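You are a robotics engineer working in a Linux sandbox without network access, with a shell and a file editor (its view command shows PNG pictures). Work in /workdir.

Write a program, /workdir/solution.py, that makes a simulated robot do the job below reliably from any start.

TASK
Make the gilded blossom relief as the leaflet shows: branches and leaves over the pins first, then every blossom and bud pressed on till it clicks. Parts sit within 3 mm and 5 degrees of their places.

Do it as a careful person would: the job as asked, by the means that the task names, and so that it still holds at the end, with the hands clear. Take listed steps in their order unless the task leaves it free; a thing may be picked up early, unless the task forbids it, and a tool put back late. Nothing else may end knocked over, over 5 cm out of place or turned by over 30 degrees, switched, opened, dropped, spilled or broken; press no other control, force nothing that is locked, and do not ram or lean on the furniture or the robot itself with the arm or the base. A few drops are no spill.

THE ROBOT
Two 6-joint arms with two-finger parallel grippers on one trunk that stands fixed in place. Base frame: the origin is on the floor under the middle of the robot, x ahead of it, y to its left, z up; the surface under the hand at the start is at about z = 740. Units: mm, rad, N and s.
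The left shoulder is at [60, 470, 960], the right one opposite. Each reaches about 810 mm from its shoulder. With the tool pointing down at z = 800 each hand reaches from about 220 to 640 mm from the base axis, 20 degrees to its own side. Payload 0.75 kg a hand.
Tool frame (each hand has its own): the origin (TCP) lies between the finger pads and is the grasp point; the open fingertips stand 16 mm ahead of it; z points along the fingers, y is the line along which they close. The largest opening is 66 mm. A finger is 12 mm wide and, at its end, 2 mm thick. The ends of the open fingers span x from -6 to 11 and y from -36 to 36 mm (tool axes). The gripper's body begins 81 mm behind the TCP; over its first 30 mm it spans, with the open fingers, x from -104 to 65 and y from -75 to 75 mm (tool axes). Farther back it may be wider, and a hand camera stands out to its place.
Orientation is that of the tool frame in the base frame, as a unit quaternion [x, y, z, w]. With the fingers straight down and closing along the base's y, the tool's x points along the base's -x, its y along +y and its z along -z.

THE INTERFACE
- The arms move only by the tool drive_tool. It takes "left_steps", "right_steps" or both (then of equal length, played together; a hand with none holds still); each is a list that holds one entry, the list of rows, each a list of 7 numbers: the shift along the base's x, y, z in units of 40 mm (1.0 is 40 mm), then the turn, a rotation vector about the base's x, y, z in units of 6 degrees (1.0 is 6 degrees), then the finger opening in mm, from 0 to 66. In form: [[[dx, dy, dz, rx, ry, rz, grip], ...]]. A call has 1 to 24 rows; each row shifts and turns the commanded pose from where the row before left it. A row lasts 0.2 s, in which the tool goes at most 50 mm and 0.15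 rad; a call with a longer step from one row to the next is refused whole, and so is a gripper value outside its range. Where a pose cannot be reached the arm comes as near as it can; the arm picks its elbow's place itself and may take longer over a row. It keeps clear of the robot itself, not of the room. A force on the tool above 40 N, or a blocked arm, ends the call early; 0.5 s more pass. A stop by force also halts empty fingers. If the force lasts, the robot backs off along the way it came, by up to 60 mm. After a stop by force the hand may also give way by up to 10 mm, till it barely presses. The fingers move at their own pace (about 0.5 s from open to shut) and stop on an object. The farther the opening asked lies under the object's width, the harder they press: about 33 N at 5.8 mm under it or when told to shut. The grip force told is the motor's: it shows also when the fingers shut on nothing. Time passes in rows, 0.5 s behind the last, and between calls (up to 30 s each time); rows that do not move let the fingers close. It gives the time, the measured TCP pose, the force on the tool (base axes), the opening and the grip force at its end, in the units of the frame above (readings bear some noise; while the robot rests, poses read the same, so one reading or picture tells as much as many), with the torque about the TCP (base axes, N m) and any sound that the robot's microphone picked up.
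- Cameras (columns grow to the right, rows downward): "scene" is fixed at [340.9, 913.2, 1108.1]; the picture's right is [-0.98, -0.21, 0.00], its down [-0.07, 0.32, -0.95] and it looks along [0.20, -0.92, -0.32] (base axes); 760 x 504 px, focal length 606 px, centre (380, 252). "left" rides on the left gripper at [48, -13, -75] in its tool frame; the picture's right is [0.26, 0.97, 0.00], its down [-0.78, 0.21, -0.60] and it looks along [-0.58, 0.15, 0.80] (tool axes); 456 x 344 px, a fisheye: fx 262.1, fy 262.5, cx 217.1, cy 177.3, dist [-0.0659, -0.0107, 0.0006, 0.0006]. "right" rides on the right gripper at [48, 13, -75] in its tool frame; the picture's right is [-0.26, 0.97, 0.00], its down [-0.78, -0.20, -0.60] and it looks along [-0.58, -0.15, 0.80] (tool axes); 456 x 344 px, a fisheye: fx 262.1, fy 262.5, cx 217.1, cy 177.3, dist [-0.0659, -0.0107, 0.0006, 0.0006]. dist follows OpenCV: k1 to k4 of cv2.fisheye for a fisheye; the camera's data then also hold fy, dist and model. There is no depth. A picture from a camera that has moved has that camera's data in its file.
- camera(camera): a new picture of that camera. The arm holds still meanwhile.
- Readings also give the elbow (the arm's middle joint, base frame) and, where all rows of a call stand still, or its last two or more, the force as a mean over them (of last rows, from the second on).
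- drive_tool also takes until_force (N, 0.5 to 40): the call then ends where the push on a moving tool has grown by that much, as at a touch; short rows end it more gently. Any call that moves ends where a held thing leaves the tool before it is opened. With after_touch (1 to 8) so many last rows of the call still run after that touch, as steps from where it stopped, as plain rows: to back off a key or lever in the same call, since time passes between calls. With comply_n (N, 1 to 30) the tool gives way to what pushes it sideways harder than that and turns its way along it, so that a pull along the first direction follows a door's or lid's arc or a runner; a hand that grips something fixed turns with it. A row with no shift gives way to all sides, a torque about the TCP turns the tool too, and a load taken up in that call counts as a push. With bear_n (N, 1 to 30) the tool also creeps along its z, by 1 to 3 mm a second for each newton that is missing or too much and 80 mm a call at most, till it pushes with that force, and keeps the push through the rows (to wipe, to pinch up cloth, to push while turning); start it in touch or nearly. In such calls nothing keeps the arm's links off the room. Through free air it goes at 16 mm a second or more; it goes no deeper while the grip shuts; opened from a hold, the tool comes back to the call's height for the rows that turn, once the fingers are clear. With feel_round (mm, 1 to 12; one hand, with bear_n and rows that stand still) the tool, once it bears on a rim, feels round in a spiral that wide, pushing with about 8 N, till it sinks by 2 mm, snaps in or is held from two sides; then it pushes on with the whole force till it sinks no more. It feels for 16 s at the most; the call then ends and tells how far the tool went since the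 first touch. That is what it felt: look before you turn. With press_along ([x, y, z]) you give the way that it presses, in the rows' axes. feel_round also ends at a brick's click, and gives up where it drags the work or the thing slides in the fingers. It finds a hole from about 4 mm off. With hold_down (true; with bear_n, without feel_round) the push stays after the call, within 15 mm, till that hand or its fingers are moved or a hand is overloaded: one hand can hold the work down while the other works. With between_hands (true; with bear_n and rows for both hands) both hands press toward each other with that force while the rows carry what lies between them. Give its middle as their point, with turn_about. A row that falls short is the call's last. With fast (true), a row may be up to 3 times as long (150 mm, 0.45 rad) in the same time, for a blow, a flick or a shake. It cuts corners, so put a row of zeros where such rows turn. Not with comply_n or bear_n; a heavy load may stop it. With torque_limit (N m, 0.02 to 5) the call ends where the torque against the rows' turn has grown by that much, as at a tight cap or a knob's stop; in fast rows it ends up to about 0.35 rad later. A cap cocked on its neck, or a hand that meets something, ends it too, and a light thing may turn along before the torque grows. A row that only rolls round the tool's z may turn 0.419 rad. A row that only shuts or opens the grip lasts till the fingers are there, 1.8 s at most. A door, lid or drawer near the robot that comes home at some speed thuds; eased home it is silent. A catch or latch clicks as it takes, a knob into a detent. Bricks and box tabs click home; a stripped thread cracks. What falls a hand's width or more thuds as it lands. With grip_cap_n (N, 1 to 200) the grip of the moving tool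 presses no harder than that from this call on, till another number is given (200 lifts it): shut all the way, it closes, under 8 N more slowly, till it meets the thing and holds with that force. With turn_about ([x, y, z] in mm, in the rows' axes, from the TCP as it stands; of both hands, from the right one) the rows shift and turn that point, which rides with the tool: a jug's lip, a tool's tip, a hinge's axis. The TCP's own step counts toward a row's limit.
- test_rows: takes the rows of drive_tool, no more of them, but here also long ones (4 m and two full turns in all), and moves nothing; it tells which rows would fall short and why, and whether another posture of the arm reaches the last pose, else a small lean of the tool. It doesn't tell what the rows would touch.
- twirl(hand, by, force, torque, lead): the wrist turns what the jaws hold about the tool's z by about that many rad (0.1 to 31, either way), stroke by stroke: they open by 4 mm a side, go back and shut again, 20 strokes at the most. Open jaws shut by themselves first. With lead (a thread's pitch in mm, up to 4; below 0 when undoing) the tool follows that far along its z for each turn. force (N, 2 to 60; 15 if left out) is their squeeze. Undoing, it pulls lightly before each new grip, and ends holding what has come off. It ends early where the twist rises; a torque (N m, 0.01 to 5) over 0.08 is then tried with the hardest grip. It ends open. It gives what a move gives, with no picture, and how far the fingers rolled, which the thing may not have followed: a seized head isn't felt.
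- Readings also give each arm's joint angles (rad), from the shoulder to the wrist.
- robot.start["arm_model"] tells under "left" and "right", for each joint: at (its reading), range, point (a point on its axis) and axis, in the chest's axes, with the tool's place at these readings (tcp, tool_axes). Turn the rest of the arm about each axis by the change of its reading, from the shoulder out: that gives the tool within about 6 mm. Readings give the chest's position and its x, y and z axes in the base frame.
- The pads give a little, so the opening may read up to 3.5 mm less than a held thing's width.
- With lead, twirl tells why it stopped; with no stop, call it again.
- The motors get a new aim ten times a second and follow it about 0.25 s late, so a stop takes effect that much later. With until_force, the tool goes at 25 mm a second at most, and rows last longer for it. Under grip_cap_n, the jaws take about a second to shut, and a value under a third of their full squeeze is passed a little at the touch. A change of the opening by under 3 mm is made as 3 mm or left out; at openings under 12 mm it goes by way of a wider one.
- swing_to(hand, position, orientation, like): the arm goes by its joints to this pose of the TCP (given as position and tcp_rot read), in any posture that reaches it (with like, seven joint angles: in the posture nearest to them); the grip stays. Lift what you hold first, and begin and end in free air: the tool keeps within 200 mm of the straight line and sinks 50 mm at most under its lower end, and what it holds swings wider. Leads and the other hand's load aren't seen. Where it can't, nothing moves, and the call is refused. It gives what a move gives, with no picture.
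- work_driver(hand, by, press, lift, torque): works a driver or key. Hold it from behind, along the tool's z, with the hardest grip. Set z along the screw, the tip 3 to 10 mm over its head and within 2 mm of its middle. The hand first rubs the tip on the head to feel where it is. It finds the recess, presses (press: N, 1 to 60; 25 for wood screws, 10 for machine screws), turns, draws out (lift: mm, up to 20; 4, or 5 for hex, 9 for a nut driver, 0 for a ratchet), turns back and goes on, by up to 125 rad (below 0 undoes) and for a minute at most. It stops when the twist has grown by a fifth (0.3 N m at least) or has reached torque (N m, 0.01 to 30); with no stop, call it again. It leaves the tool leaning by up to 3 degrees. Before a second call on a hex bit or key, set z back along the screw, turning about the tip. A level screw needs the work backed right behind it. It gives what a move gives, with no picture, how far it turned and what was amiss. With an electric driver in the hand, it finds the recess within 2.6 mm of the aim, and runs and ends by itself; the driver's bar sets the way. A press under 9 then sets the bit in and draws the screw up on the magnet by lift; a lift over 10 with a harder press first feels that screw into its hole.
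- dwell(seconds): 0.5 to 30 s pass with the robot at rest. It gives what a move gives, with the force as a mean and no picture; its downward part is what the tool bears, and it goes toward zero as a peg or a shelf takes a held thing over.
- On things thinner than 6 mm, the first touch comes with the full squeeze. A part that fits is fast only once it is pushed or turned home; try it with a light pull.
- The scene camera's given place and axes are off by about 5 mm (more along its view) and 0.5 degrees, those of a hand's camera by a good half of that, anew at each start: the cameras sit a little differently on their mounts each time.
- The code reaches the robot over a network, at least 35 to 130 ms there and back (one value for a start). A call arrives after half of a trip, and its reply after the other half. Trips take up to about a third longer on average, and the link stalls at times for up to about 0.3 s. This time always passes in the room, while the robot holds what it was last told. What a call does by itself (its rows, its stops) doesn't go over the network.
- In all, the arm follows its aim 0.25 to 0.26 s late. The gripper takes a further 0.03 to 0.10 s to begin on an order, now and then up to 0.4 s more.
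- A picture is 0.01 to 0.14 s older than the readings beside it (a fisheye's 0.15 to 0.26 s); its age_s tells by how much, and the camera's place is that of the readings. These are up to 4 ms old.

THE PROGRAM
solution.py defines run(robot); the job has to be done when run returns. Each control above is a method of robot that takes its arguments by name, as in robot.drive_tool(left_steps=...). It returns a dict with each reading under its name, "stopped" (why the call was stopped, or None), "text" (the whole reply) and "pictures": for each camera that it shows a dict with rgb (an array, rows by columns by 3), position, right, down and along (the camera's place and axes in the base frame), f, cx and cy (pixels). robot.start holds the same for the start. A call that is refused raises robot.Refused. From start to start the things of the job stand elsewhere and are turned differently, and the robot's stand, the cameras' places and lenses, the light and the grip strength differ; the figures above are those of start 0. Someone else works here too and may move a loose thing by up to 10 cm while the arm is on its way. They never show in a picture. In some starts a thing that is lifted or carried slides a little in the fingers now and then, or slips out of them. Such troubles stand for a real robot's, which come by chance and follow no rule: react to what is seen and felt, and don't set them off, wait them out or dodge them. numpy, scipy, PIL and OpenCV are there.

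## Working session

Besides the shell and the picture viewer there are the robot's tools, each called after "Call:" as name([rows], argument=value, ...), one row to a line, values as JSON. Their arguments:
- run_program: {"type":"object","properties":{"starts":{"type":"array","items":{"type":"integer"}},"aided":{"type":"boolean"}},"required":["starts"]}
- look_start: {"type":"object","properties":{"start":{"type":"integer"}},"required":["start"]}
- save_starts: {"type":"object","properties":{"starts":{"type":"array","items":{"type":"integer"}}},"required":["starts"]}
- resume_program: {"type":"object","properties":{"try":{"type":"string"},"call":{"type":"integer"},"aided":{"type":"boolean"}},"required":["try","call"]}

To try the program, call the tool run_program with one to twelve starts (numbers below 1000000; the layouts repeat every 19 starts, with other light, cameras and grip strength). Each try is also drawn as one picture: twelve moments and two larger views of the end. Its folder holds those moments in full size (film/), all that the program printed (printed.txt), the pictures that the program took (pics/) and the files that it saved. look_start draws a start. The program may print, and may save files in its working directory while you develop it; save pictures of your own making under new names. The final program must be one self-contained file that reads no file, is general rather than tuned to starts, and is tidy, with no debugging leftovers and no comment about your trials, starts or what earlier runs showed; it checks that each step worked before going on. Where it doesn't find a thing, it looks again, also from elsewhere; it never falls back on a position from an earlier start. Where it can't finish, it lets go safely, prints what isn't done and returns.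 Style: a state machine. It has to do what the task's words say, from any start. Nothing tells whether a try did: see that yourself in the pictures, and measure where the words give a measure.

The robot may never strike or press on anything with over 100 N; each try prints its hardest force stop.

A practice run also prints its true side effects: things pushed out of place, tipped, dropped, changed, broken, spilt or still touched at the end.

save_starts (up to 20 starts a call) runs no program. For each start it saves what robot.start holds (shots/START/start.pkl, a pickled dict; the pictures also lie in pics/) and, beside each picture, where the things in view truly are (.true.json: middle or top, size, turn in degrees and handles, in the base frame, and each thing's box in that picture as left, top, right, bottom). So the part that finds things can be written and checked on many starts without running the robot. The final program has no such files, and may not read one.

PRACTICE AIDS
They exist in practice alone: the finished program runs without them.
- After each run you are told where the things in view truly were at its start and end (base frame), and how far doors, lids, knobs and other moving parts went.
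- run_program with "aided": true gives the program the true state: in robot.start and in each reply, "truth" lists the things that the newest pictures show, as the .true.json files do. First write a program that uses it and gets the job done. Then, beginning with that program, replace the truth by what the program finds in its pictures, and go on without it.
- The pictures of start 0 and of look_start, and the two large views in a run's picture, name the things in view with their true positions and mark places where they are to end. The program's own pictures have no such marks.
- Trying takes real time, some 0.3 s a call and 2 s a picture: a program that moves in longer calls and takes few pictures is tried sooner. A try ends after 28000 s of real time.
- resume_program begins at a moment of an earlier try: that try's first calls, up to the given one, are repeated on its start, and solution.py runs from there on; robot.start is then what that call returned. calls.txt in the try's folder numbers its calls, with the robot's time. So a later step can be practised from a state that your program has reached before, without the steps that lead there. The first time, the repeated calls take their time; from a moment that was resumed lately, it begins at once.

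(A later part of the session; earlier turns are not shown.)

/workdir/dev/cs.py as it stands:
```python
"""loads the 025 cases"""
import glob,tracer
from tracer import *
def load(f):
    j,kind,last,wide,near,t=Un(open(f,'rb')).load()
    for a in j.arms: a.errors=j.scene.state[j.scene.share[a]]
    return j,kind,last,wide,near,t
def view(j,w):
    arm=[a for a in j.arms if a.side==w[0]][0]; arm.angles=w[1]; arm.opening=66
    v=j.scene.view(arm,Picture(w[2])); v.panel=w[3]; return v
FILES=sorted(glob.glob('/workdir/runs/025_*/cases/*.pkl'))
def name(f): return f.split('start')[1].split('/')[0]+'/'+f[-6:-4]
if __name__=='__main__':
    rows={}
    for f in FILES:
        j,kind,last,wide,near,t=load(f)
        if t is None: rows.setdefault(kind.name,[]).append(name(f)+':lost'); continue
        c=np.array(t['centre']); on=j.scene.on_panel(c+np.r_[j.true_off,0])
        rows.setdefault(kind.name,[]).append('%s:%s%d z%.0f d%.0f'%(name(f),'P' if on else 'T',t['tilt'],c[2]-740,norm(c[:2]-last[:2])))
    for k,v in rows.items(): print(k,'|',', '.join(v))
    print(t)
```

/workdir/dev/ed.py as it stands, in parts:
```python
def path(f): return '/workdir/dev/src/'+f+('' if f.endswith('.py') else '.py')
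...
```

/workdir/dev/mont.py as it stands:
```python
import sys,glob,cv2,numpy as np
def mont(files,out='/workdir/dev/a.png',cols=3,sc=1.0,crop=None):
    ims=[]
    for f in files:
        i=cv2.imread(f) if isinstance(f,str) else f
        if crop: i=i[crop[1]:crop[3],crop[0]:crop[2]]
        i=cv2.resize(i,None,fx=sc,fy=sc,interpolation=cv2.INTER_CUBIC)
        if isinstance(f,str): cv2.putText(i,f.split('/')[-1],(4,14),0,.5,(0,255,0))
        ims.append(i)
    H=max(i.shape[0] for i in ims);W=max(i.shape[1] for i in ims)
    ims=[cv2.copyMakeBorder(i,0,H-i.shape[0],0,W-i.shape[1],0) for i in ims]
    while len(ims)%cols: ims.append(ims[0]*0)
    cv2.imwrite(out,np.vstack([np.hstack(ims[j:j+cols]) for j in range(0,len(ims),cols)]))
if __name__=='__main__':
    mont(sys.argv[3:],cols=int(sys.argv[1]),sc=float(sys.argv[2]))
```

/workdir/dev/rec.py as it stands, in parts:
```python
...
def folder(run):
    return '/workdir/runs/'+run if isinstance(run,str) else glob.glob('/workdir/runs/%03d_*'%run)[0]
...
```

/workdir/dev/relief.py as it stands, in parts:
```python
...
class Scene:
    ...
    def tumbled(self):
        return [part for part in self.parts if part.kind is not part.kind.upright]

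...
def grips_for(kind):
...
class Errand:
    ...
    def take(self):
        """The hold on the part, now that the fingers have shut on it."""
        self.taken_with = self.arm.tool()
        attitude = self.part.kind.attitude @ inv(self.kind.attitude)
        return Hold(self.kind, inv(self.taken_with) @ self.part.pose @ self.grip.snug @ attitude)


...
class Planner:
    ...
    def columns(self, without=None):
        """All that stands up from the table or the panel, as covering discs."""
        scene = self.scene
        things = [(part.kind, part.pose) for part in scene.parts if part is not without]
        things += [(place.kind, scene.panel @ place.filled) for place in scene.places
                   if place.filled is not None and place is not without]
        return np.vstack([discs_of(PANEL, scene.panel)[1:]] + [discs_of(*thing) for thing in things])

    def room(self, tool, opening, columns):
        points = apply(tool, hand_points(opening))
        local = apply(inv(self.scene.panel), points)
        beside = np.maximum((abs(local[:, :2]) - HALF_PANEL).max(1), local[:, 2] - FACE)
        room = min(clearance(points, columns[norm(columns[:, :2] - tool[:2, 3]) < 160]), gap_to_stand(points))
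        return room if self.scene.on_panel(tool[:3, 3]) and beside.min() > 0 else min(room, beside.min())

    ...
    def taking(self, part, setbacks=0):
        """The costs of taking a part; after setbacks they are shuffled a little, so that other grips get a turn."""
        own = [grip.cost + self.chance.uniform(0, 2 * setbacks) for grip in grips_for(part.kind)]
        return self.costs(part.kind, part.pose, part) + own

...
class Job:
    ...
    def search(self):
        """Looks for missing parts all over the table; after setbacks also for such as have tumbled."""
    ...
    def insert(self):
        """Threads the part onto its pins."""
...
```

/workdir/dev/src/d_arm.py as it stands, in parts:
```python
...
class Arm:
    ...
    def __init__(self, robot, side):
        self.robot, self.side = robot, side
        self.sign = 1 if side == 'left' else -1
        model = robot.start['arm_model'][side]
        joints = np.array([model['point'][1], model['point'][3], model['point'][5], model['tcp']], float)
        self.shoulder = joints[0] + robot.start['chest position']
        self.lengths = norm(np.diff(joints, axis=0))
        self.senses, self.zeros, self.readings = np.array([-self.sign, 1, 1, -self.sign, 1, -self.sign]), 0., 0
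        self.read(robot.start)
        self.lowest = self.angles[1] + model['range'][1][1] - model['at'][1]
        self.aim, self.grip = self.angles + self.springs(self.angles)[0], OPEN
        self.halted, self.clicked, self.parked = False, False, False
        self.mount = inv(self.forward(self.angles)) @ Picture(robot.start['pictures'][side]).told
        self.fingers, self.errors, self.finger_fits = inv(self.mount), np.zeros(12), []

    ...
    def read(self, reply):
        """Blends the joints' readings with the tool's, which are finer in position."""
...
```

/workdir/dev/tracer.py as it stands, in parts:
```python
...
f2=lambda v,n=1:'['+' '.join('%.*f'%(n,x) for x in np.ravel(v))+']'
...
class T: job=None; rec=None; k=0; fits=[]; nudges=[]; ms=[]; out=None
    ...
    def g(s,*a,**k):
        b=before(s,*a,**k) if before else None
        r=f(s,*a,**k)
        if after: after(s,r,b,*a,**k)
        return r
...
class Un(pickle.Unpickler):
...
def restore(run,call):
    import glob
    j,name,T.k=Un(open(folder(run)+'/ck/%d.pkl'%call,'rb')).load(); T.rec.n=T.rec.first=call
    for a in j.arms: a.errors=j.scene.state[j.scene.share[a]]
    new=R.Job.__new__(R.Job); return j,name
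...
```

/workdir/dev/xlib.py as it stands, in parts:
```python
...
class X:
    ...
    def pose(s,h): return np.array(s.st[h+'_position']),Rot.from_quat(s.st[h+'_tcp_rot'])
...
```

```bash
cd /workdir/dev; for s in 7 9; do echo "== $s"; ./ev 026_start$s 100 | sed -E 's/TRUE.*tilt/T/; s/-> upright//; s/^v([0-9]+) ([0-9.]+) +ADDED/v\1 \2/' | tail -75 | awk '{k=$0; gsub(/[-0-9.]+/,"",k); if(k==p){n++} else {if(n)print "   x"n; n=0; print}; p=k}'; done;  grep -A12 "^PICK #843" ../runs/026_start0/trace.txt | cut -c1-150; grep -A9 "^PICK #1237" ../runs/026_start2/trace.txt | cut -c1-150
```

```text
== 7
SEARCH #51 sb0
INJECT leaf [283 28 834] lean 52 panel
v74 0.79 leaf [201 65 747] lean 4 0.2  T 0
INJECT leaf [443 -13 859] lean 77 panel
v89 0.90 leaf [462 -39 766] lean 2 19.3 panel T 0
PICK #536 sb1 right leaf [462 -39 761] tilt 25  lean 2 w 37 cost 2.1
v95 0.95 leaf [562 -401 746] lean 1 -0.8  T 0
INJECT white [367 -241 835] lean 56 table
v120 0.93 white [353 -150 773] lean 41 19.2 panel T 42
PICK #712 sb1 right white [353 -150 760] tilt 0  lean 41 w 35 cost 1.6
v126 0.98 white [437 -248 750] lean 0 -1.9  T 0
INJECT pink [278 -54 830] lean 14 panel
v149 0.91 pink [268 -49 773] lean 49 19.6 panel T 49
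PICK #889 sb1 right pink [268 -49 760] tilt 0  lean 49 w 29 cost 2.2
v155 0.85 pink [436 -248 750] lean 0 -1.2  T 0
INJECT pink [312 5 828] lean 23 panel
v166 0.79 pink [297 40 779] lean 135 27.6 panel T 135
PICK #986 sb1 left pink [297 40 768] tilt 0 -> [385 175] lean 135 w 29 cost 1.9
v175 0.86 pink [382 175 743] lean 177 -0.6  T 180
PICK #1031 sb2 left pink [382 175 740] tilt 38  lean 177 w 29 cost 4.9
v183 0.84 pink [352 179 743] lean 177 -1.1  T 180
PICK #1067 sb3 left pink [352 179 739] tilt 38  lean 177 w 29 cost 4.9
v188 0.86 pink [328 180 743] lean 177 -1.0  T 180
PICK #1094 sb4 left pink [328 180 739] tilt 38  lean 177 w 29 cost 4.9
v199 0.86 pink [296 176 743] lean 177 -1.2  T 180
PICK #1140 sb5 left pink [296 176 739] tilt 38  lean 177 w 29 cost 4.9
v204 0.75 pink [273 156 743] lean 174 -1.3  T 180
PICK #1167 sb6 left pink [273 156 739] tilt 38  lean 174 w 29 cost 4.9
v209 0.77 pink [252 127 742] lean 177 -1.8  T 180
PICK #1192 sb7 left pink [252 127 739] tilt 38  lean 177 w 29 cost 4.9
   #1207 drive_tool stopped in row 1 (left hand): the force on the tool passed its limit at 56 N (th
v224 0.62 (rejected)
   #1265 drive_tool None ["left hand out of reach, approached as far as the arm can: row 15 (row 15:
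v230 0.91 pink [232 120 742] lean 177 -1.9  T 180
PICK #1280 sb8 left pink [232 120 738] tilt 38  lean 177 w 29 cost 4.9
v236 0.90 pink [423 241 751] lean 1 -0.6  T 0
INJECT pink [354 -60 840] lean 45 panel
v247 0.89 pink [331 -89 772] lean 48 19.4 panel T 49
INJECT bud [435 -310 837] lean 45 table
v270 0.97 bud [429 -334 748] lean 81 -0.7 
v280 0.88 pink [330 -89 772] lean 47 19.4 panel T 49
   x1
v288 0.96 bud [429 -334 748] lean 77 -1.3 
   x1
v296 0.94 pink [330 -90 773] lean 49 19.9 panel T 49
   x1
v304 0.96 bud [430 -334 748] lean 82 -0.6 
   x1
PICK #1677 sb8 right bud [429 -334 739] tilt 25  lean 82 w 16 cost 5.9
v313 0.96 bud [430 -334 748] lean 80 -1.6 
v317 0.80 pink [331 -89 773] lean 49 20.4 panel T 49
   x1
v325 0.96 bud [429 -334 749] lean 74 -0.8 
== 9
SEARCH #51 sb0
INJECT bent [346 174 871] lean 31 table
v65 0.95 bent [335 166 743] lean 180 -0.5  T 180
PICK #326 sb1 left bent [335 166 739] tilt 25  lean 180 w 12 cost 6.4
v71 0.93 bent [438 251 744] lean 1 -0.3  T 0
INJECT leaf [394 346 828] lean 39 table
v91 0.89 leaf [496 307 744] lean 179 1.1  T 180
PICK #492 sb1 left leaf [496 307 741] tilt 38  lean 179 w 37 cost 4.9
v97 0.82 leaf [482 343 756] lean 90 -1.2  T 90
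PICK #526 sb2 left leaf [482 343 738] tilt 25  lean 90 w 37 cost 2.1
v103 0.92 leaf [485 376 745] lean 1 0.6  T 0
INJECT white [360 -56 828] lean 6 panel
v152 0.74 white [404 -55 763] lean 173 18.9 panel T 180
PICK #879 sb1 left white [404 -55 759] tilt 38  lean 173 w 35 cost 4.9
INJECT white [506 -380 830] lean 18 table
v164 0.82 white [561 -376 754] lean 23 0.7  T 24
PICK #952 sb1 right white [561 -376 741] tilt 0  lean 23 w 35 cost 0.0
v170 0.92 white [510 -425 752] lean 0 0.4  T 0
INJECT pink [306 -116 830] lean 13 panel
v197 0.64 pink [353 -87 763] lean 169 19.2 panel T 0
PICK #1149 sb1 right pink [353 -87 759] tilt 38  lean 169 w 29 cost 13.7
v202 0.84 pink [358 -81 763] lean 176 19.6 panel T 0
PICK #1175 sb2 right pink [358 -81 759] tilt 38  lean 176 w 29 cost 13.0
WITHDRAW #1206 sb3
INJECT bud [302 -346 829] lean 12 table
v228 0.85 bud [385 -223 749] lean 3 -0.7 
INJECT bud [378 -255 870] lean 60 table
v239 0.78 bud [293 -204 749] lean 2 -1.1 
  v240 refit False 0.00 0 
v243 0.94 bud [293 -204 750] lean 1 0.4 
  v245 refit False 0.36 29 
v252 0.64 bud [292 -202 752] lean 8 0.8 
PICK #1471 sb3 right bud [292 -202 741] tilt 38  lean 8 w 16 cost 5.0
   x1
  v256 refit False 0.40 24 
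v261 0.78 bud [293 -203 751] lean 33 -1.8 
PICK #1502 sb5 right bud [293 -203 738] tilt 0  lean 33 w 16 cost 0.0
  v262 refit False 0.50 28 
v265 0.91 bud [294 -203 751] lean 7 -0.0 
PICK #1518 sb6 right bud [294 -203 740] tilt 25  lean 7 w 16 cost 2.1
v271 0.96 bud [434 -249 750] lean 1 0.3 
  v272 refit False 0.00 0 
v282 0.88 bud [433 -250 751] lean 3 1.0 
PICK #1588 sb8 right pink [359 -82 761] tilt 25 -> [535 0] lean 176 w 29 cost 2.2
  v290 refit False 0.00 0 
SEARCH #1675 sb1
   x3
v389 0.66 bud [264 -2 772] lean 173 23.2 panel
PICK #1949 sb10 left bud [264 -2 763] tilt 38  lean 173 w 16 cost 12.9
  v390 refit False 0.43 29 
SEARCH #1987 sb11
PICK #843 t1250 sb1 right white blossom [384 -209 738] tilt 38 -> upright lean 179 w 35 cost 4.9
  v138 refit True 0.94 105 [-0.2 0.7 0.7 -1.7 -2.7 -1.8]
  v139 refit True 0.95 146 [0.2 0.8 0.3 -1.4 -0.0 -2.1]
    settle failed [-2.3 -2.2 -3.5] False [-3.2 -6.2 26.7]
PLAN_PULL #855 t1268 sb2
PICK #855 t1268 sb2 right white blossom [381 -212 734] tilt 38 -> upright lean 179 w 35 cost 4.9
  v140 refit True 0.97 114 [0.2 0.3 0.2 0.8 0.2 -0.5]
  v141 refit True 0.97 152 [0.4 0.7 -0.2 -0.2 0.2 -0.2]
    settle failed [-1.4 -2.2 -4.0] False [-4.5 -6.9 28.6]
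PLAN_PULL #867 t1281 sb3
PICK #867 t1281 sb3 right white blossom [382 -212 733] tilt 38 -> upright lean 179 w 35 cost 4.9
  v142 refit True 0.96 114 [-0.4 0.1 -0.2 0.1 -0.8 -0.6]
  v143 refit True 0.97 152 [-0.2 -0.0 -0.0 0.1 0.4 0.3]
PICK #1237 t1803 sb1 left pink blossom [363 6 758] tilt 38 -> upright lean 177 w 29 cost 4.9
  v204 refit True 0.96 101 [1.3 1.5 2.3 -0.5 -3.1 2.6]
  v205 refit True 0.97 139 [0.5 0.5 -0.0 0.3 1.0 2.1]
    shut 0.0
HUNT #1251 t1828 sb2
  v206 panel True 0.84 1327 [355.0 -27.2 740.4 -87.3] [-0.1 0.0 -0.5 -0.7 -6.3 0.4] 
  v206 fallen1 pink blossom: 0.91 61 [353 -9 29] lean 179 | 0.66 45 [353 -14 22] lean 63
  v207 panel True 0.82 1489 [352.9 -26.5 740.4 -87.4] [-0.1 -0.1 -0.1 -0.4 -2.7 -1.2] 
  v208 fallen2 pink blossom: 0.88 165 [352 -5 33] lean 176 | 0.44 91 [351 -14 24] lean 74
  ADDED tumbled pink blossom [352 -5 762] lean 176 floor 18.2 panel TRUE [348 -4 767] tilt 180
```

```bash
cd /workdir/dev; grep -B22 -m1 "v239 fallen2" ../runs/026_start6/trace.txt | cut -c1-170 | grep -v "^CHOOSE\|^PLAN"; echo; grep -B3 -A3 "v237 refit False" ../runs/026_start0/trace.txt | cut -c1-150; grep -B2 "v272 refit False\|v240 refit False\|v290 refit False" ../runs/026_start9/trace.txt | cut -c1-150;  python3 mont.py 3 0.6 ../runs/026_start6/v240.jpg ../runs/026_start0/v237.jpg ../runs/026_start9/v240.jpg ../runs/026_start9/v272.jpg ../runs/026_start3/v237.jpg ../runs/026_start7/v247.jpg
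```

```text
  v231 refit True 0.89 81 [-0.0 -0.0 0.0 0.2 -0.3 0.1]
    shut 14.3
CARRY #1343 t1858 sb2
ALIGN #1345 t1862 sb2
  v232 held 0.81 35 w14.3 [-0.9 0.2 -0.0 -0.3 0.1 0.5]
  v233 held 0.92 46 w14.3 [0.5 -0.3 -0.0 -0.1 0.2 -0.1]
GAUGE #1351 t1866 sb2
    gauged -0.1
    [-0.5 3.0 39.2] [-1.3 5.1 38.4] [0.1 5.7 39.0] [-0.2 3.8 40.7] [0.0 3.9 39.3]F1 [1.0 3.9 37.4]F1 [0.9 3.9 36.1]F7 [1.7 4.0 36.1]F9
INSERT #1361 t1877 sb2
FASTEN #1372 t1889 sb2
  v234 held 0.92 48 w14.3 [0.8 0.2 -0.0 -0.1 0.3 -0.0]
  v234 panel True 0.68 569 [359.9 -36.8 739.8 -94.7] [-0.1 0.1 -0.2 -1.1 -0.4 -0.1] 
   #1376 drive_tool None ['heard: snap']
    [-2.0 -0.3 41.3] [-2.4 -0.2 37.9] [-1.5 -0.2 38.6] [-1.7 0.0 37.5]F2 [-1.0 -0.2 36.5]F4 [0.4 -0.2 35.1]F2 [0.2 0.2 33.4]F1 [0.2 0.2 33.3]F2 [0.1 0.2 33.0]F-0 [-0.2 0.
    end[-0.3 0.1 29.1]
CHECK #1380 t1897 sb2
  v235 check bud at (-20, 60) True 0.84 71 [0.3 0.9 0.0 -0.2 -0.1 0.0]
HUNT #1386 t1902 sb1
  v237 fallen1 white blossom: 0.95 75 [258 -155 29] lean 179 | 0.75 64 [257 -155 30] lean 81
  v238 panel True 0.83 806 [360.4 -36.0 739.7 -94.7] [-0.0 0.1 -0.3 -2.1 0.4 0.3] 
  v239 fallen2 white blossom: 0.93 219 [257 -157 35] lean 179 | 0.38 100 [258 -152 29] lean 80

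  v236 check pink blossom at (90, -50) True 0.91 139 [-0.1 -0.6 -0.7 1.1 -0.5 1.5]
CHOOSE #1423 t2097 sb0
PICK #1423 t2097 sb0 right pink blossom [487 -263 740] tilt 10 -> pink blossom at (30, 85)
  v237 refit False 0.21 26 [0.0 0.0 0.0 0.0 0.0 0.0]
HUNT #1426 t2102 sb1
  v238 fallen1 pink blossom: 0.92 66 [475 -265 -1] lean 18 | 0.90 65 [485 -265 3] lean 50
  v239 panel True 0.92 71 [358.4 -25.6 738.9 -85.1] [0.0 -0.1 0.4 2.5 -3.1 -1.1] 
CHOOSE #1424 t2012 sb1
PICK #1424 t2012 sb1 right bud [384 -222 740] tilt 0 -> bud at (-40, -87)
  v240 refit False 0.00 0 [0.0 0.0 0.0 0.0 0.0 0.0]
--
CHOOSE #1550 t2319 sb7
PICK #1550 t2319 sb7 right bud [293 -204 740] tilt 0 -> bud at (85, 0)
  v272 refit False 0.00 0 [0.0 0.0 0.0 0.0 0.0 0.0]
--
CHOOSE #1638 t2491 sb0
PICK #1638 t2491 sb0 right bud [434 -249 740] tilt 0 -> bud at (85, 0)
  v290 refit False 0.00 0 [0.0 0.0 0.0 0.0 0.0 0.0]
```

View /workdir/dev/a.png

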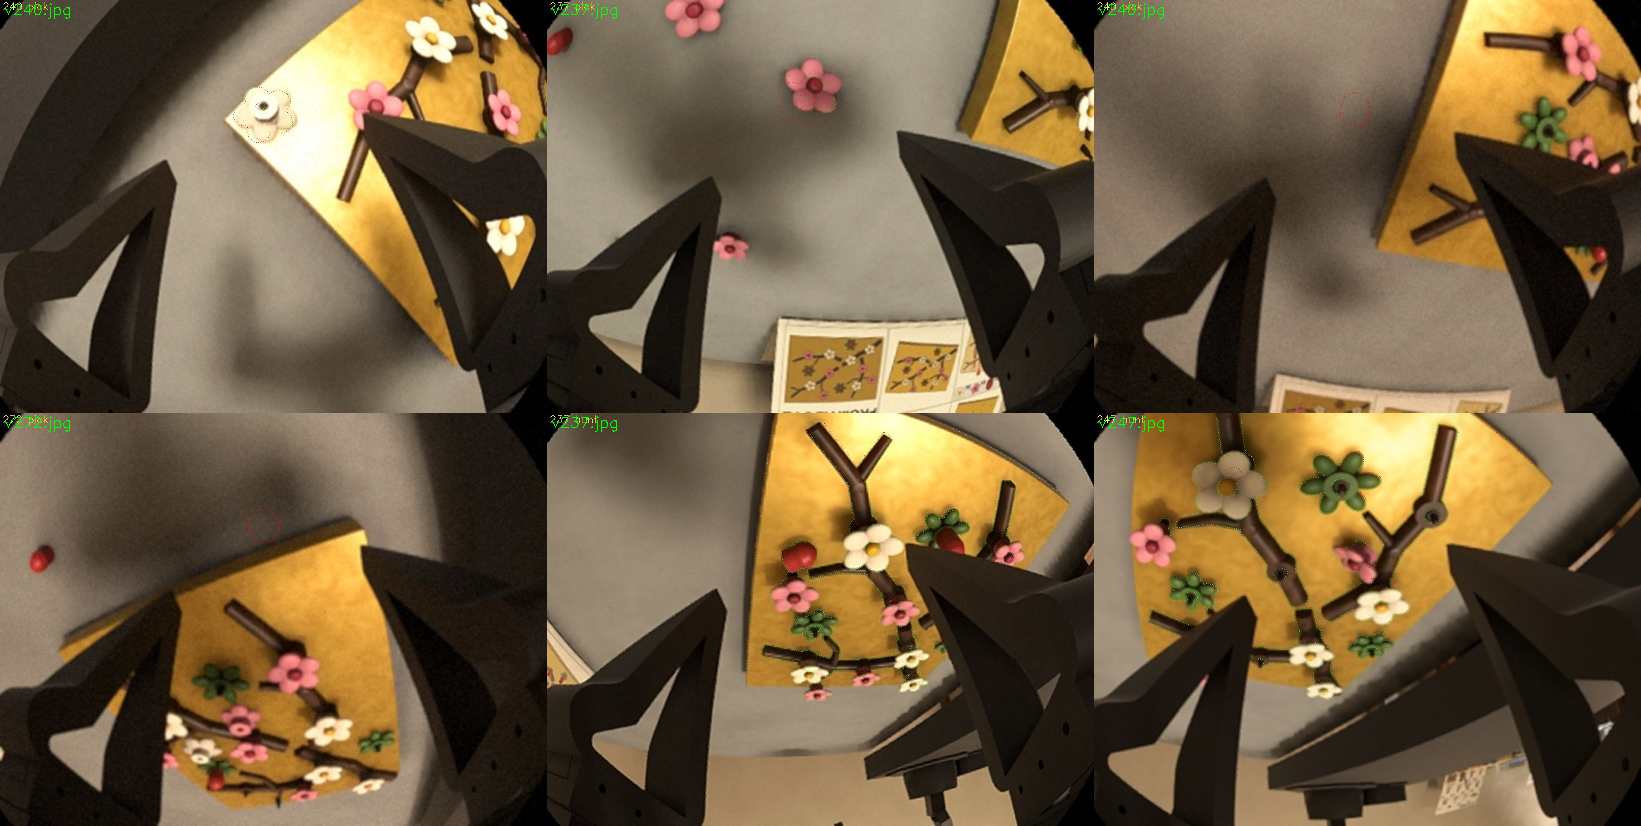

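```bash
cd /workdir/dev; cat > /tmp/a.py <<'E'
import sys; sys.path.insert(0,'/workdir/dev')
from cs import *
import rec
for run in ['025_start28','025_start18']:
    L=rec.load(run); a=np.array([r['left_joint angles'][1] for n,k,r in L if 'left_joint angles' in r]); print(run,np.sort(a)[-8:])
for d in sorted(glob.glob('/workdir/shots/*/start.pkl'))[:20]:
    s=pickle.load(open(d,'rb')); print(s['chest position'],s['arm_model']['left']['point'][1],end=' ')
print()
def ck(run,after):
    cs=sorted(int(os.path.basename(f)[:-4]) for f in glob.glob(folder(run)+'/ck/*.pkl')); c=[c for c in cs if c>=after][0]
    j,name,k=Un(open(folder(run)+'/ck/%d.pkl'%c,'rb')).load()
    for a in j.arms: a.errors=j.scene.state[j.scene.share[a]]
    return j,c,name
import re
for run,v in [('026_start3',241),('026_start7',280),('026_start7',288)]:
    txt=open(folder(run)+'/trace.txt').read(); c=int(re.search(r'PLAN_PULL #(\d+)',txt[txt.index('v%d fallen2'%v):]).group(1))
    j,c,n=ck(run,c); pl=j.planner
    for p in j.scene.tumbled():
        G=grips_for(p.kind); take=pl.taking(p); put=np.array([g.righting for g in G]); cols=pl.columns(p)
        rooms=np.array([min(pl.room(p.pose@g.tool,o,cols) for o in (g.width+2,g.opening-2)) for g in G])
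        print(run,c,p.kind.name,f2(p.pose[:3,3]),len(G),'take',take.min(),'put',put.min(),'both',(take+put).min(),'rooms',np.sort(rooms)[::-1][:8])
        if 'bud' in p.kind.name: print(' '.join('t%.0f w%.0f r%.1f k%.0f p%.0f;'%(g.tilt/DEG,g.width,r,t,q) for g,r,t,q in zip(G,rooms,take.min(0),put) if g.opening-g.width>10))
E
python3 /tmp/a.py
```

```text
025_start28 [1.22 1.22 1.23 1.23 1.23 1.23 1.23 1.23]
025_start18 [1.18 1.18 1.2  1.21 1.23 1.23 1.23 1.23]
[0.1, -0.1, 960.0] [60.0, 470.0, 0.0] [0.1, -0.0, 960.1] [60.0, 470.0, 0.0] [-0.1, -0.0, 960.0] [60.0, 470.0, 0.0] [0.0, -0.0, 960.1] [60.0, 470.0, 0.0] [0.1, -0.2, 960.1] [60.0, 470.0, 0.0] [-0.0, -0.1, 960.0] [60.0, 470.0, 0.0] [-0.1, 0.0, 959.9] [60.0, 470.0, 0.0] [0.1, 0.0, 960.0] [60.0, 470.0, 0.0] [0.2, 0.1, 960.1] [60.0, 470.0, 0.0] [0.1, -0.1, 960.2] [60.0, 470.0, 0.0] [0.0, -0.1, 960.0] [60.0, 470.0, 0.0] [0.2, 0.0, 960.2] [60.0, 470.0, 0.0] [0.1, 0.1, 959.8] [60.0, 470.0, 0.0] [-0.2, 0.0, 960.0] [60.0, 470.0, 0.0] [0.0, 0.2, 960.0] [60.0, 470.0, 0.0] [-0.0, 0.1, 959.9] [60.0, 470.0, 0.0] [0.0, 0.0, 960.0] [60.0, 470.0, 0.0] [0.1, -0.1, 960.1] [60.0, 470.0, 0.0] [-0.1, 0.0, 960.1] [60.0, 470.0, 0.0] 
026_start3 1451 tumbled bud [458.0 -91.8 758.8] 80 take inf put 0.0 both inf rooms [-1.73 -2.   -2.22 -2.27 -2.27 -2.5  -2.78 -2.78]
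t38 w16 r-5.9 kinf p0; t25 w16 r-6.1 kinf p0; t0 w16 r-7.5 kinf pinf; t25 w16 r-9.9 kinf pinf; t44 w16 r-12.9 kinf pinf; t38 w16 r-13.4 kinf pinf; t25 w16 r-10.9 kinf pinf; t0 w16 r-8.8 kinf pinf; t25 w16 r-6.3 kinf pinf; t44 w16 r-5.6 kinf p0; t38 w16 r-5.7 kinf p0; t25 w16 r-6.0 kinf p0; t0 w16 r-7.5 kinf pinf; t25 w16 r-9.9 kinf pinf; t44 w16 r-12.8 kinf pinf; t38 w16 r-13.4 kinf pinf; t25 w16 r-10.9 kinf pinf; t0 w16 r-8.6 kinf pinf; t25 w16 r-6.1 kinf pinf; t44 w16 r-5.5 kinf p0; t38 w16 r-13.4 kinf pinf; t25 w16 r-10.9 kinf pinf; t0 w16 r-9.0 kinf pinf; t25 w16 r-6.5 kinf pinf; t44 w16 r-5.7 kinf p0; t38 w16 r-6.0 kinf p0; t25 w16 r-6.2 kinf p0; t0 w16 r-7.7 kinf pinf; t25 w16 r-9.9 kinf pinf; t44 w16 r-12.9 kinf pinf; t38 w19 r-2.5 kinf pinf; t25 w19 r-2.8 kinf pinf; t0 w19 r-4.3 kinf pinf; t25 w19 r-7.8 kinf pinf; t44 w19 r-9.6 kinf pinf; t38 w19 r-10.9 kinf pinf; t25 w19 r-9.7 kinf pinf; t0 w19 r-6.5 kinf pinf; t25 w19 r-2.8 kinf pinf; t44 w19 r-2.2 kinf pinf;
026_start7 1582 tumbled bud [429.0 -333.5 739.3] 80 take 0.15119273976915526 put 0.0 both inf rooms [10. 10. 10. 10. 10. 10. 10. 10.]
t38 w16 r10.0 kinf p0; t25 w16 r10.0 kinf p0; t0 w16 r10.0 k5 pinf; t25 w16 r10.0 kinf pinf; t44 w16 r10.0 kinf pinf; t38 w16 r3.1 k8 pinf; t25 w16 r10.0 k2 pinf; t0 w16 r10.0 k0 pinf; t25 w16 r10.0 kinf p1; t44 w16 r10.0 kinf p0; t38 w16 r10.0 kinf p0; t25 w16 r10.0 kinf p0; t0 w16 r10.0 k9 pinf; t25 w16 r10.0 kinf pinf; t44 w16 r10.0 kinf pinf; t38 w16 r-3.8 kinf pinf; t25 w16 r10.0 k6 pinf; t0 w16 r10.0 k4 pinf; t25 w16 r10.0 kinf p1; t44 w16 r10.0 kinf p0; t38 w16 r5.7 k9 pinf; t25 w16 r10.0 k6 pinf; t0 w16 r10.0 k4 pinf; t25 w16 r10.0 kinf p1; t44 w16 r10.0 kinf p0; t38 w16 r10.0 kinf p0; t25 w16 r10.0 kinf p0; t0 w16 r10.0 k9 pinf; t25 w16 r10.0 kinf pinf; t44 w16 r10.0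 kinf pinf; t38 w19 r10.0 k6 pinf; t25 w19 r10.0 k3 pinf; t0 w19 r10.0 k1 pinf; t25 w19 r10.0 k6 pinf; t44 w19 r10.0 k14 pinf; t38 w19 r-3.6 kinf pinf; t25 w19 r10.0 k5 pinf; t0 w19 r10.0 k3 pinf; t25 w19 r10.0 k7 pinf; t44 w19 r10.0 k12 pinf;
026_start7 1582 tumbled pink blossom [330.5 -89.3 759.5] 60 take inf put 0.0 both inf rooms [-2.85 -3.01 -3.07 -3.07 -3.77 -3.96 -4.33 -4.33]
026_start7 1610 tumbled pink blossom [330.5 -89.3 759.8] 60 take inf put 0.0 both inf rooms [-3.17 -3.26 -3.63 -3.66 -4.04 -4.14 -4.15 -4.35]
026_start7 1610 tumbled bud [429.0 -333.6 738.9] 80 take 0.1360532365389446 put 0.0 both inf rooms [10. 10. 10. 10. 10. 10. 10. 10.]
t38 w16 r10.0 kinf p0; t25 w16 r10.0 kinf p0; t0 w16 r10.0 k5 pinf; t25 w16 r10.0 kinf pinf; t44 w16 r10.0 kinf pinf; t38 w16 r5.5 k5 pinf; t25 w16 r10.0 k2 pinf; t0 w16 r10.0 k0 pinf; t25 w16 r10.0 kinf p0; t44 w16 r10.0 kinf p0; t38 w16 r10.0 kinf p0; t25 w16 r10.0 kinf p0; t0 w16 r10.0 k8 pinf; t25 w16 r10.0 kinf pinf; t44 w16 r10.0 kinf pinf; t38 w16 r-3.9 kinf pinf; t25 w16 r10.0 k6 pinf; t0 w16 r10.0 k4 pinf; t25 w16 r10.0 kinf p0; t44 w16 r10.0 kinf p0; t38 w16 r9.6 k9 pinf; t25 w16 r10.0 k6 pinf; t0 w16 r10.0 k4 pinf; t25 w16 r10.0 kinf p0; t44 w16 r10.0 kinf p0; t38 w16 r10.0 kinf p0; t25 w16 r10.0 kinf p0; t0 w16 r10.0 k9 pinf; t25 w16 r10.0 kinf pinf; t44 w16 r10.0 kinf pinf; t38 w19 r10.0 k7 pinf; t25 w19 r10.0 k4 pinf; t0 w19 r10.0 k2 pinf; t25 w19 r10.0 k7 pinf; t44 w19 r10.0 k14 pinf; t38 w19 r-3.6 kinf pinf; t25 w19 r10.0 k5 pinf; t0 w19 r10.0 k4 pinf; t25 w19 r10.0 k8 pinf; t44 w19 r10.0 k13 pinf;
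```

```bash
cd /workdir/dev; wc -l src/*.py; cat src/a_geometry.py src/b_shapes.py
```

```text
  100 src/a_geometry.py
  223 src/b_shapes.py
  195 src/c_vision.py
  177 src/d_arm.py
  309 src/e_scene.py
  384 src/f_plan.py
  574 src/g_job.py
 1962 total
from functools import cache, cached_property
from itertools import chain, combinations, islice, permutations, product

import cv2
import numpy as np
from scipy.linalg import block_diag
from scipy.optimize import linear_sum_assignment
from scipy.spatial.transform import Rotation

UP = np.array([0., 0., 1.])
DEG = np.pi / 180


# ---------------------------------------------------------------- geometry

def first(items):
    return items[0]


def rx(a):
    return np.array([[1, 0, 0], [0, np.cos(a), -np.sin(a)], [0, np.sin(a), np.cos(a)]])


def ry(a):
    return np.array([[np.cos(a), 0, np.sin(a)], [0, 1, 0], [-np.sin(a), 0, np.cos(a)]])


def rz(a):
    return np.array([[np.cos(a), -np.sin(a), 0], [np.sin(a), np.cos(a), 0], [0, 0, 1]])


def expm(vector):
    return cv2.Rodrigues(np.asarray(vector, float))[0]


def logm(matrix):
    return Rotation.from_matrix(matrix).as_rotvec()


def frame(rotation=np.eye(3), position=(0, 0, 0)):
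    pose = np.eye(4)
    pose[:3, :3], pose[:3, 3] = rotation, position
    return pose


def shift(*position):
    return frame(position=np.ravel(position))


def flat(x, y, z, yaw):
    return frame(rz(yaw), (x, y, z))


def inv(pose):
    return frame(pose[:3, :3].T, -pose[:3, :3].T @ pose[:3, 3])


def apply(pose, points):
    return np.asarray(points) @ pose[:3, :3].T + pose[:3, 3]


def twist(six):
    """The pose for a rotation vector followed by a shift."""
    return frame(expm(six[:3]), six[3:])


def untwist(pose):
    return np.r_[logm(pose[:3, :3]), pose[:3, 3]]


def yaw_of(pose):
    return np.arctan2(pose[1, 0] - pose[0, 1], pose[0, 0] + pose[1, 1])


def lean_of(pose):
    return np.arccos(np.clip(pose[2, 2], -1, 1))


def wrap(angle, period=2 * np.pi):
    return (angle + period / 2) % period - period / 2


def norm(vector):
    return np.linalg.norm(vector, axis=-1)


def apart(a, b):
    """The level distance between two poses."""
    return norm(a[:2, 3] - b[:2, 3])


def spread(*sigmas):
    return np.diag(np.square(np.hstack(sigmas)))


def pointing(heading, tilt):
    """A tool that points down, leans out towards the heading and closes across it."""
    return rz(heading) @ ry(np.pi - tilt)


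# ---------------------------------------------------------------- what the things look like

COLOURS = {'table': (160, 150, 135), 'gold': (195, 140, 45), 'pin': (38, 27, 17), 'wood': (80, 52, 36),
           'pink': (215, 112, 118), 'ruby': (135, 42, 48), 'white': (240, 220, 190), 'amber': (205, 145, 42),
           'green': (120, 160, 75), 'red': (160, 38, 30), 'finger': (35, 30, 25)}
MATERIAL = {name: number for number, name in enumerate(COLOURS)}
CIRCLE = np.stack([np.cos(np.arange(32) * np.pi / 16), np.sin(np.arange(32) * np.pi / 16)], 1)


class Hull:
    """A convex solid given by its corners. Among others it is drawn as if it lay `lift` mm higher."""

    def __init__(self, colour, corners, lift=0):
        self.colour, self.corners = colour, np.asarray(corners, float)
        self.middle = self.corners.mean(0)
        self.radius = norm(self.corners - self.middle).max()
        self.key = self.middle + lift * UP

    def placed(self, pose):
        solid = Hull(self.colour, apply(pose, self.corners))
        solid.key = apply(pose, self.key)
        return solid

    def rim(self, eye):
        rays = self.corners - eye
        rays /= norm(rays)[:, None]
        axis = rays.mean(0) / norm(rays.mean(0))
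        if (rays @ axis).min() < .05:
            axis = -UP
        side = np.cross(axis, [.6, .8, .013])
        seen = np.stack([rays @ side, rays @ np.cross(axis, side)], 1) / np.maximum(rays @ axis, 1e-3)[:, None]
        return self.corners[cv2.convexHull(seen.astype(np.float32) * 1000, returnPoints=False)[:, 0]]


class Ellipsoid:
    def __init__(self, colour, middle, axes, lift=0):
        self.colour, self.middle, self.axes = colour, np.asarray(middle, float), np.asarray(axes, float)
        self.radius = norm(self.axes.T).max()
        self.key = self.middle + lift * UP

    def placed(self, pose):
        solid = Ellipsoid(self.colour, apply(pose, self.middle), pose[:3, :3] @ self.axes)
        solid.key = apply(pose, self.key)
        return solid

    def rim(self, eye):
        c = np.linalg.solve(self.axes, eye - self.middle)
        a = np.cross(c, [.6, .8, .013])
        b = np.cross(c, a)
        circle = CIRCLE @ np.array([a / norm(a), b / norm(b)]) * np.sqrt(max(1 - 1 / (c @ c), 1e-6))
        return (c / (c @ c) + circle) @ self.axes.T + self.middle


def moved(solids, pose):
    return [solid.placed(pose) for solid in solids]


def lathe(colour, x, y, profile, lift=0):
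    """A round solid from pairs of radius and height."""
    return Hull(colour, [(x + r * c, y + r * s, z) for r, z in profile for c, s in CIRCLE], lift)


def hole(x, y, radius, height, lift):
    return lathe('pin', x, y, [(radius, height), (radius, height + .02)], lift)


def ring(colour, x, y, radius, height):
    return [lathe(colour, x, y, [(radius, 0), (radius, height)]), hole(x, y, 4.2, height, 18), hole(x, y, 4.2, 0, -18)]


def petals(colour, count, out, height, rise, sizes):
    turns = [rz(2 * np.pi * k / count) for k in range(count)]
    return [Ellipsoid(colour, turn @ [out, 0, height], turn @ ry(-rise) @ np.diag(sizes)) for turn in turns]


FINGER_TIP = np.array([(x, y, 16.9) for x in (-1.1, 8.9) for y in (-.1, 1.85)])
FINGER_WAIST = np.array([(x, y, -35) for x in (-19.8, 19.2) for y in (5.05, 24.5)])
FINGER_ROOT = np.array([(x, y, z) for x in (-21, 21)
                        for y, z in ((4.6, -30), (23, -30), (33, -35), (37, -44), (37, -64), (7, -64))])


def finger_solids(opening):
    """Both fingers' wedges, then their roots, in the tool's axes."""
    return [Hull('finger', (corners + [0, opening / 2, 0]) * [1, side, 1])
            for corners in (np.vstack([FINGER_TIP, FINGER_WAIST]), FINGER_ROOT) for side in (1, -1)]


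class Kind:
    """A sort of thing. Its origin is on its underside; `discs` (x, y, radius, top) cover it.

    `bared` is how it looks when light falls on its underside."""

    def __init__(self, name, colour, solids, folds, level, discs, holes=((0, 0),)):
        self.name, self.colour, self.solids, self.level, self.upright = name, colour, solids, level, self
        self.period, self.attitude, self.bared = 2 * np.pi / folds, np.eye(4), solids
        self.turns = [frame(rz(yaw)) for yaw in np.linspace(0, 2 * np.pi, min(folds, 24), False)]
        self.discs, self.holes = np.array(discs, float), np.array(holes, float)
        self.skin = np.vstack([solid.rim(solid.middle + eye) for solid in solids for eye in np.eye(3) * 1e4])
        self.radius = norm(self.skin[:, :2]).max()
        self.cell = 5. if self.radius > 150 else 2. if self.radius > 40 else 1.25
        self.yaws = np.linspace(0, self.period, int(np.ceil(self.period * self.radius / self.cell / 2.5)), False)

    @cached_property
    def plans(self):
        return self.stencils(1e4 * UP)

    def stencils(self, eye):
        """For each yaw, weights on a level grid as seen from the eye: positive on the kind's colour, negative round it."""
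        half, stencils = int(1.1 * self.radius / self.cell) + 7, []
        for yaw in self.yaws:
            inside = np.zeros((2 * half + 1,) * 2, np.uint8)
            for solid in self.solids:
                if solid.colour == self.colour:
                    rays = solid.rim(eye @ rz(yaw)) @ rz(yaw).T - eye
                    rim = (eye + rays * (self.level - eye[2]) / rays[:, 2:])[:, :2] / self.cell + half
                    cv2.fillPoly(inside, [np.round((rim - (rim - rim.mean(0)) * .04) * 16).astype(np.int32)], 1, shift=4)
            halo = cv2.dilate(inside, cv2.getStructuringElement(cv2.MORPH_ELLIPSE, (9, 9))) - inside
            stencils.append((inside / inside.sum() - halo / halo.sum()).astype(np.float32))
        return stencils


class Tumbled(Kind):
    """A kind as it lies after a fall; `attitude` is the upright kind's pose in its axes."""

    def __init__(self, upright, rotation):
        heights = upright.skin @ rotation[2]
        attitude = frame(rotation, (*-rotation[:2, 2] * upright.level, -heights.min()))
        middles = apply(attitude, upright.discs[:, [0, 1, 3]] * (1, 1, .5))
        radii = np.hypot(upright.discs[:, 2], upright.discs[:, 3] / 2)
        discs = np.c_[middles[:, :2], radii, np.minimum(middles[:, 2] + radii, np.ptp(heights))]
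        super().__init__('tumbled ' + upright.name, upright.colour, moved(upright.bared, attitude), 1,
                         np.ptp(heights) / 2, discs)
        self.upright, self.attitude = upright, attitude


def blossom(name, colour, heart, out, length, width):
    crown = petals(colour, 5, out, 10.9, .22, (length, width, 1.5))
    crown.append(Ellipsoid(heart, (0, 0, 11.7), np.diag([4.53, 4.53, 3.2]), 14))
    socket = [(7.3, 0), (7.3, 8)]
    kind = Kind(name, colour, crown + [lathe('pin', 0, 0, socket, -14)], 5, 11, [(0, 0, out + length, 14.5)])
    kind.bared = crown + [lathe(colour, 0, 0, socket, -14), hole(0, 0, 2.4, 0, -40)]
    return kind


def branch(name, holes, *limbs):
    """Limbs are chains of (u, v, width, height) in the panel's axes; the origin lies between the holes."""
    middle = np.mean(holes, 0)
    holes = holes - middle
    section = [(-1, 0), (1, 0)] + [(np.cos(a), .5 + .5 * np.sin(a)) for a in np.linspace(0, np.pi, 11)]
    solids, discs, spans = [], [(x, y, 9, 9) for x, y in holes], []
    for limb in limbs:
        knots = np.array(limb, float) - [*middle, 0, 0]
        for a, b in zip(knots, knots[1:]):
            length = norm((b - a)[:2])
            step = (b - a) / length
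            a, b = [end + sign * 6 * step * (norm(holes - end[:2]).min() < 1) for end, sign in ((a, 1), (b, -1))]
            across = np.array([-step[1], step[0]])
            solids.append(Hull('wood', [(*(k[:2] + across * s * k[2] / 2), z * k[3])
                                        for k in (a, b) for s, z in section]))
            discs += [(x, y, w / 2 + .5, h) for x, y, w, h in np.linspace(a, b, int(length / 5) + 1)]
            spans.append((a, b))
    for x, y in holes:
        solids += ring('wood', x, y, 8.9, 9)
    kind = Kind(name, 'wood', solids, 1, 5, discs, holes)
    kind.spans, kind.middle = spans, middle
    return kind


WHITE = blossom('white blossom', 'white', 'amber', 10.36, 7.58, 6.87)
PINK = blossom('pink blossom', 'pink', 'ruby', 9.25, 6.05, 5.78)
BUD = Kind('bud', 'red', [lathe('red', 0, 0, [(7.48, 0), (7.48, 11)]), hole(0, 0, 2.8, 0, -20),
                          Ellipsoid('red', (0, 0, 10), np.diag([7.95, 7.95, 8.6]))], 360, 10, [(0, 0, 8, 19)])
LEAF = Kind('leaf rosette', 'green',
            petals('green', 6, 12.41, 5, .138, (6.92, 4.72, 2.94)) + ring('green', 0, 0, 8.4, 8.2), 6, 5, [(0, 0, 19.3, 8.2)])
BRANCHES = [
    branch('thick branch', [(-105, -70), (-45, -35)],
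           [(-141.8, -99.9, 15.4, 9.3), (-105, -70, 14.6, 9.1), (-73.1, -57.9, 14.1, 9.4), (-45, -35, 13.3, 9.4),
            (-18.2, -19.9, 13, 9)]),
    branch('long branch', [(20, 8), (75, 50)],
           [(-6.3, -12.2, 12.9, 8.9), (20, 8, 12.1, 8.8), (44.6, 34.2, 11, 9.2), (75, 50, 10.5, 8.6),
            (105.8, 64.2, 9.2, 9), (133.2, 92.4, 8.1, 8.8)],
           [(44.6, 33.6, 7.8, 6.2), (42.1, 56, 5.9, 6.2), (34.3, 75.5, 4.2, 6.2)],
           [(108, 63.7, 7.5, 6.2), (135.9, 56.2, 4.5, 6.2)]),
    branch('forked branch', [(-88, -5), (-75, 55)],
           [(-77.9, -44.1, 12.6, 8.9), (-88, -5, 11.8, 8.6), (-87.8, 26.1, 10.3, 9.2), (-75, 55, 9.4, 8.9),
            (-62, 96.2, 8.1, 9)],
           [(-86.9, 26.1, 7.3, 6.2), (-60, 30.2, 6, 6.2), (-40, 45.8, 4.3, 6.2)],
           [(-88.7, 26, 7.4, 6.2), (-102.1, 26.1, 5.9, 6.2), (-116.1, 32.1, 4, 6.2)]),
    branch('bent branch', [(25, -55), (90, -50)],
           [(-14.3, -35.8, 12.9, 8.7), (25, -55, 12, 8.6), (58.2, -46.9, 10.8, 9.1), (90, -50, 9.5, 8.6),
            (136.1, -29.8, 8.7, 8.7)],
           [(58.8, -45.4, 7.5, 6.2), (72.1, -20.9, 4.3, 6.2)])]
CLICKING = [BUD, PINK, WHITE]
KINDS = BRANCHES + [LEAF] + CLICKING


@cache
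def attitudes(kind):
    """A kind turned over in steps, a branch about its length."""
    if kind in BRANCHES:
        length = np.r_[kind.spans[0][0][:2] / norm(kind.spans[0][0][:2]), 0]
        turns = [expm(length * angle) for angle in np.arange(1, 8) * np.pi / 4]
    else:
        spins = [0] if kind is BUD else [0, kind.period / 2]
        turns = [ry(lean * DEG) @ rz(spin) for lean in (30, 60, 90, 120, 150) for spin in spins] + [ry(np.pi)]
    return [kind] + [Tumbled(kind, turn) for turn in turns]


# The leaflet's design, in the panel's axes: u along its long side, v up the picture.
LEAF_PINS = [(-20, 60), (85, 0), (-40, -87)]
PINK_PINS = [(-125, 36), (-88, -5), (20, 8), (30, 85), (90, -50)]
WHITE_PINS = [(-105, -70), (-75, 55), (-45, -35), (25, -55), (75, 50)]
PINS = np.array(LEAF_PINS + PINK_PINS + WHITE_PINS, float)
HALF_PANEL = np.array([149.3, 109.1])
FACE, SHOULDER, PIN_TOP = 20., 29., 36.2
PIN_TIP = [(2.44, 28.5)] + [(2.44 * np.cos(a), 32.7 + 3.3 * np.sin(a)) for a in np.linspace(0, 1.45, 5)]
PANEL = Kind('panel', 'gold',
             [Hull('gold', [(*(HALF_PANEL * (u, v)), z) for u in (-1, 1) for v in (-1, 1) for z in (0, FACE)], -1e6)]
             + [lathe('pin', u, v, [(3.65, FACE), (3.65, 28.5)], -4) for u, v in PINS]
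             + [lathe('pin', u, v, PIN_TIP) for u, v in PINS],
             2, FACE, [(0, 0, norm(HALF_PANEL), 0)] + [(u, v, 3.7, PIN_TOP) for u, v in PINS])
```

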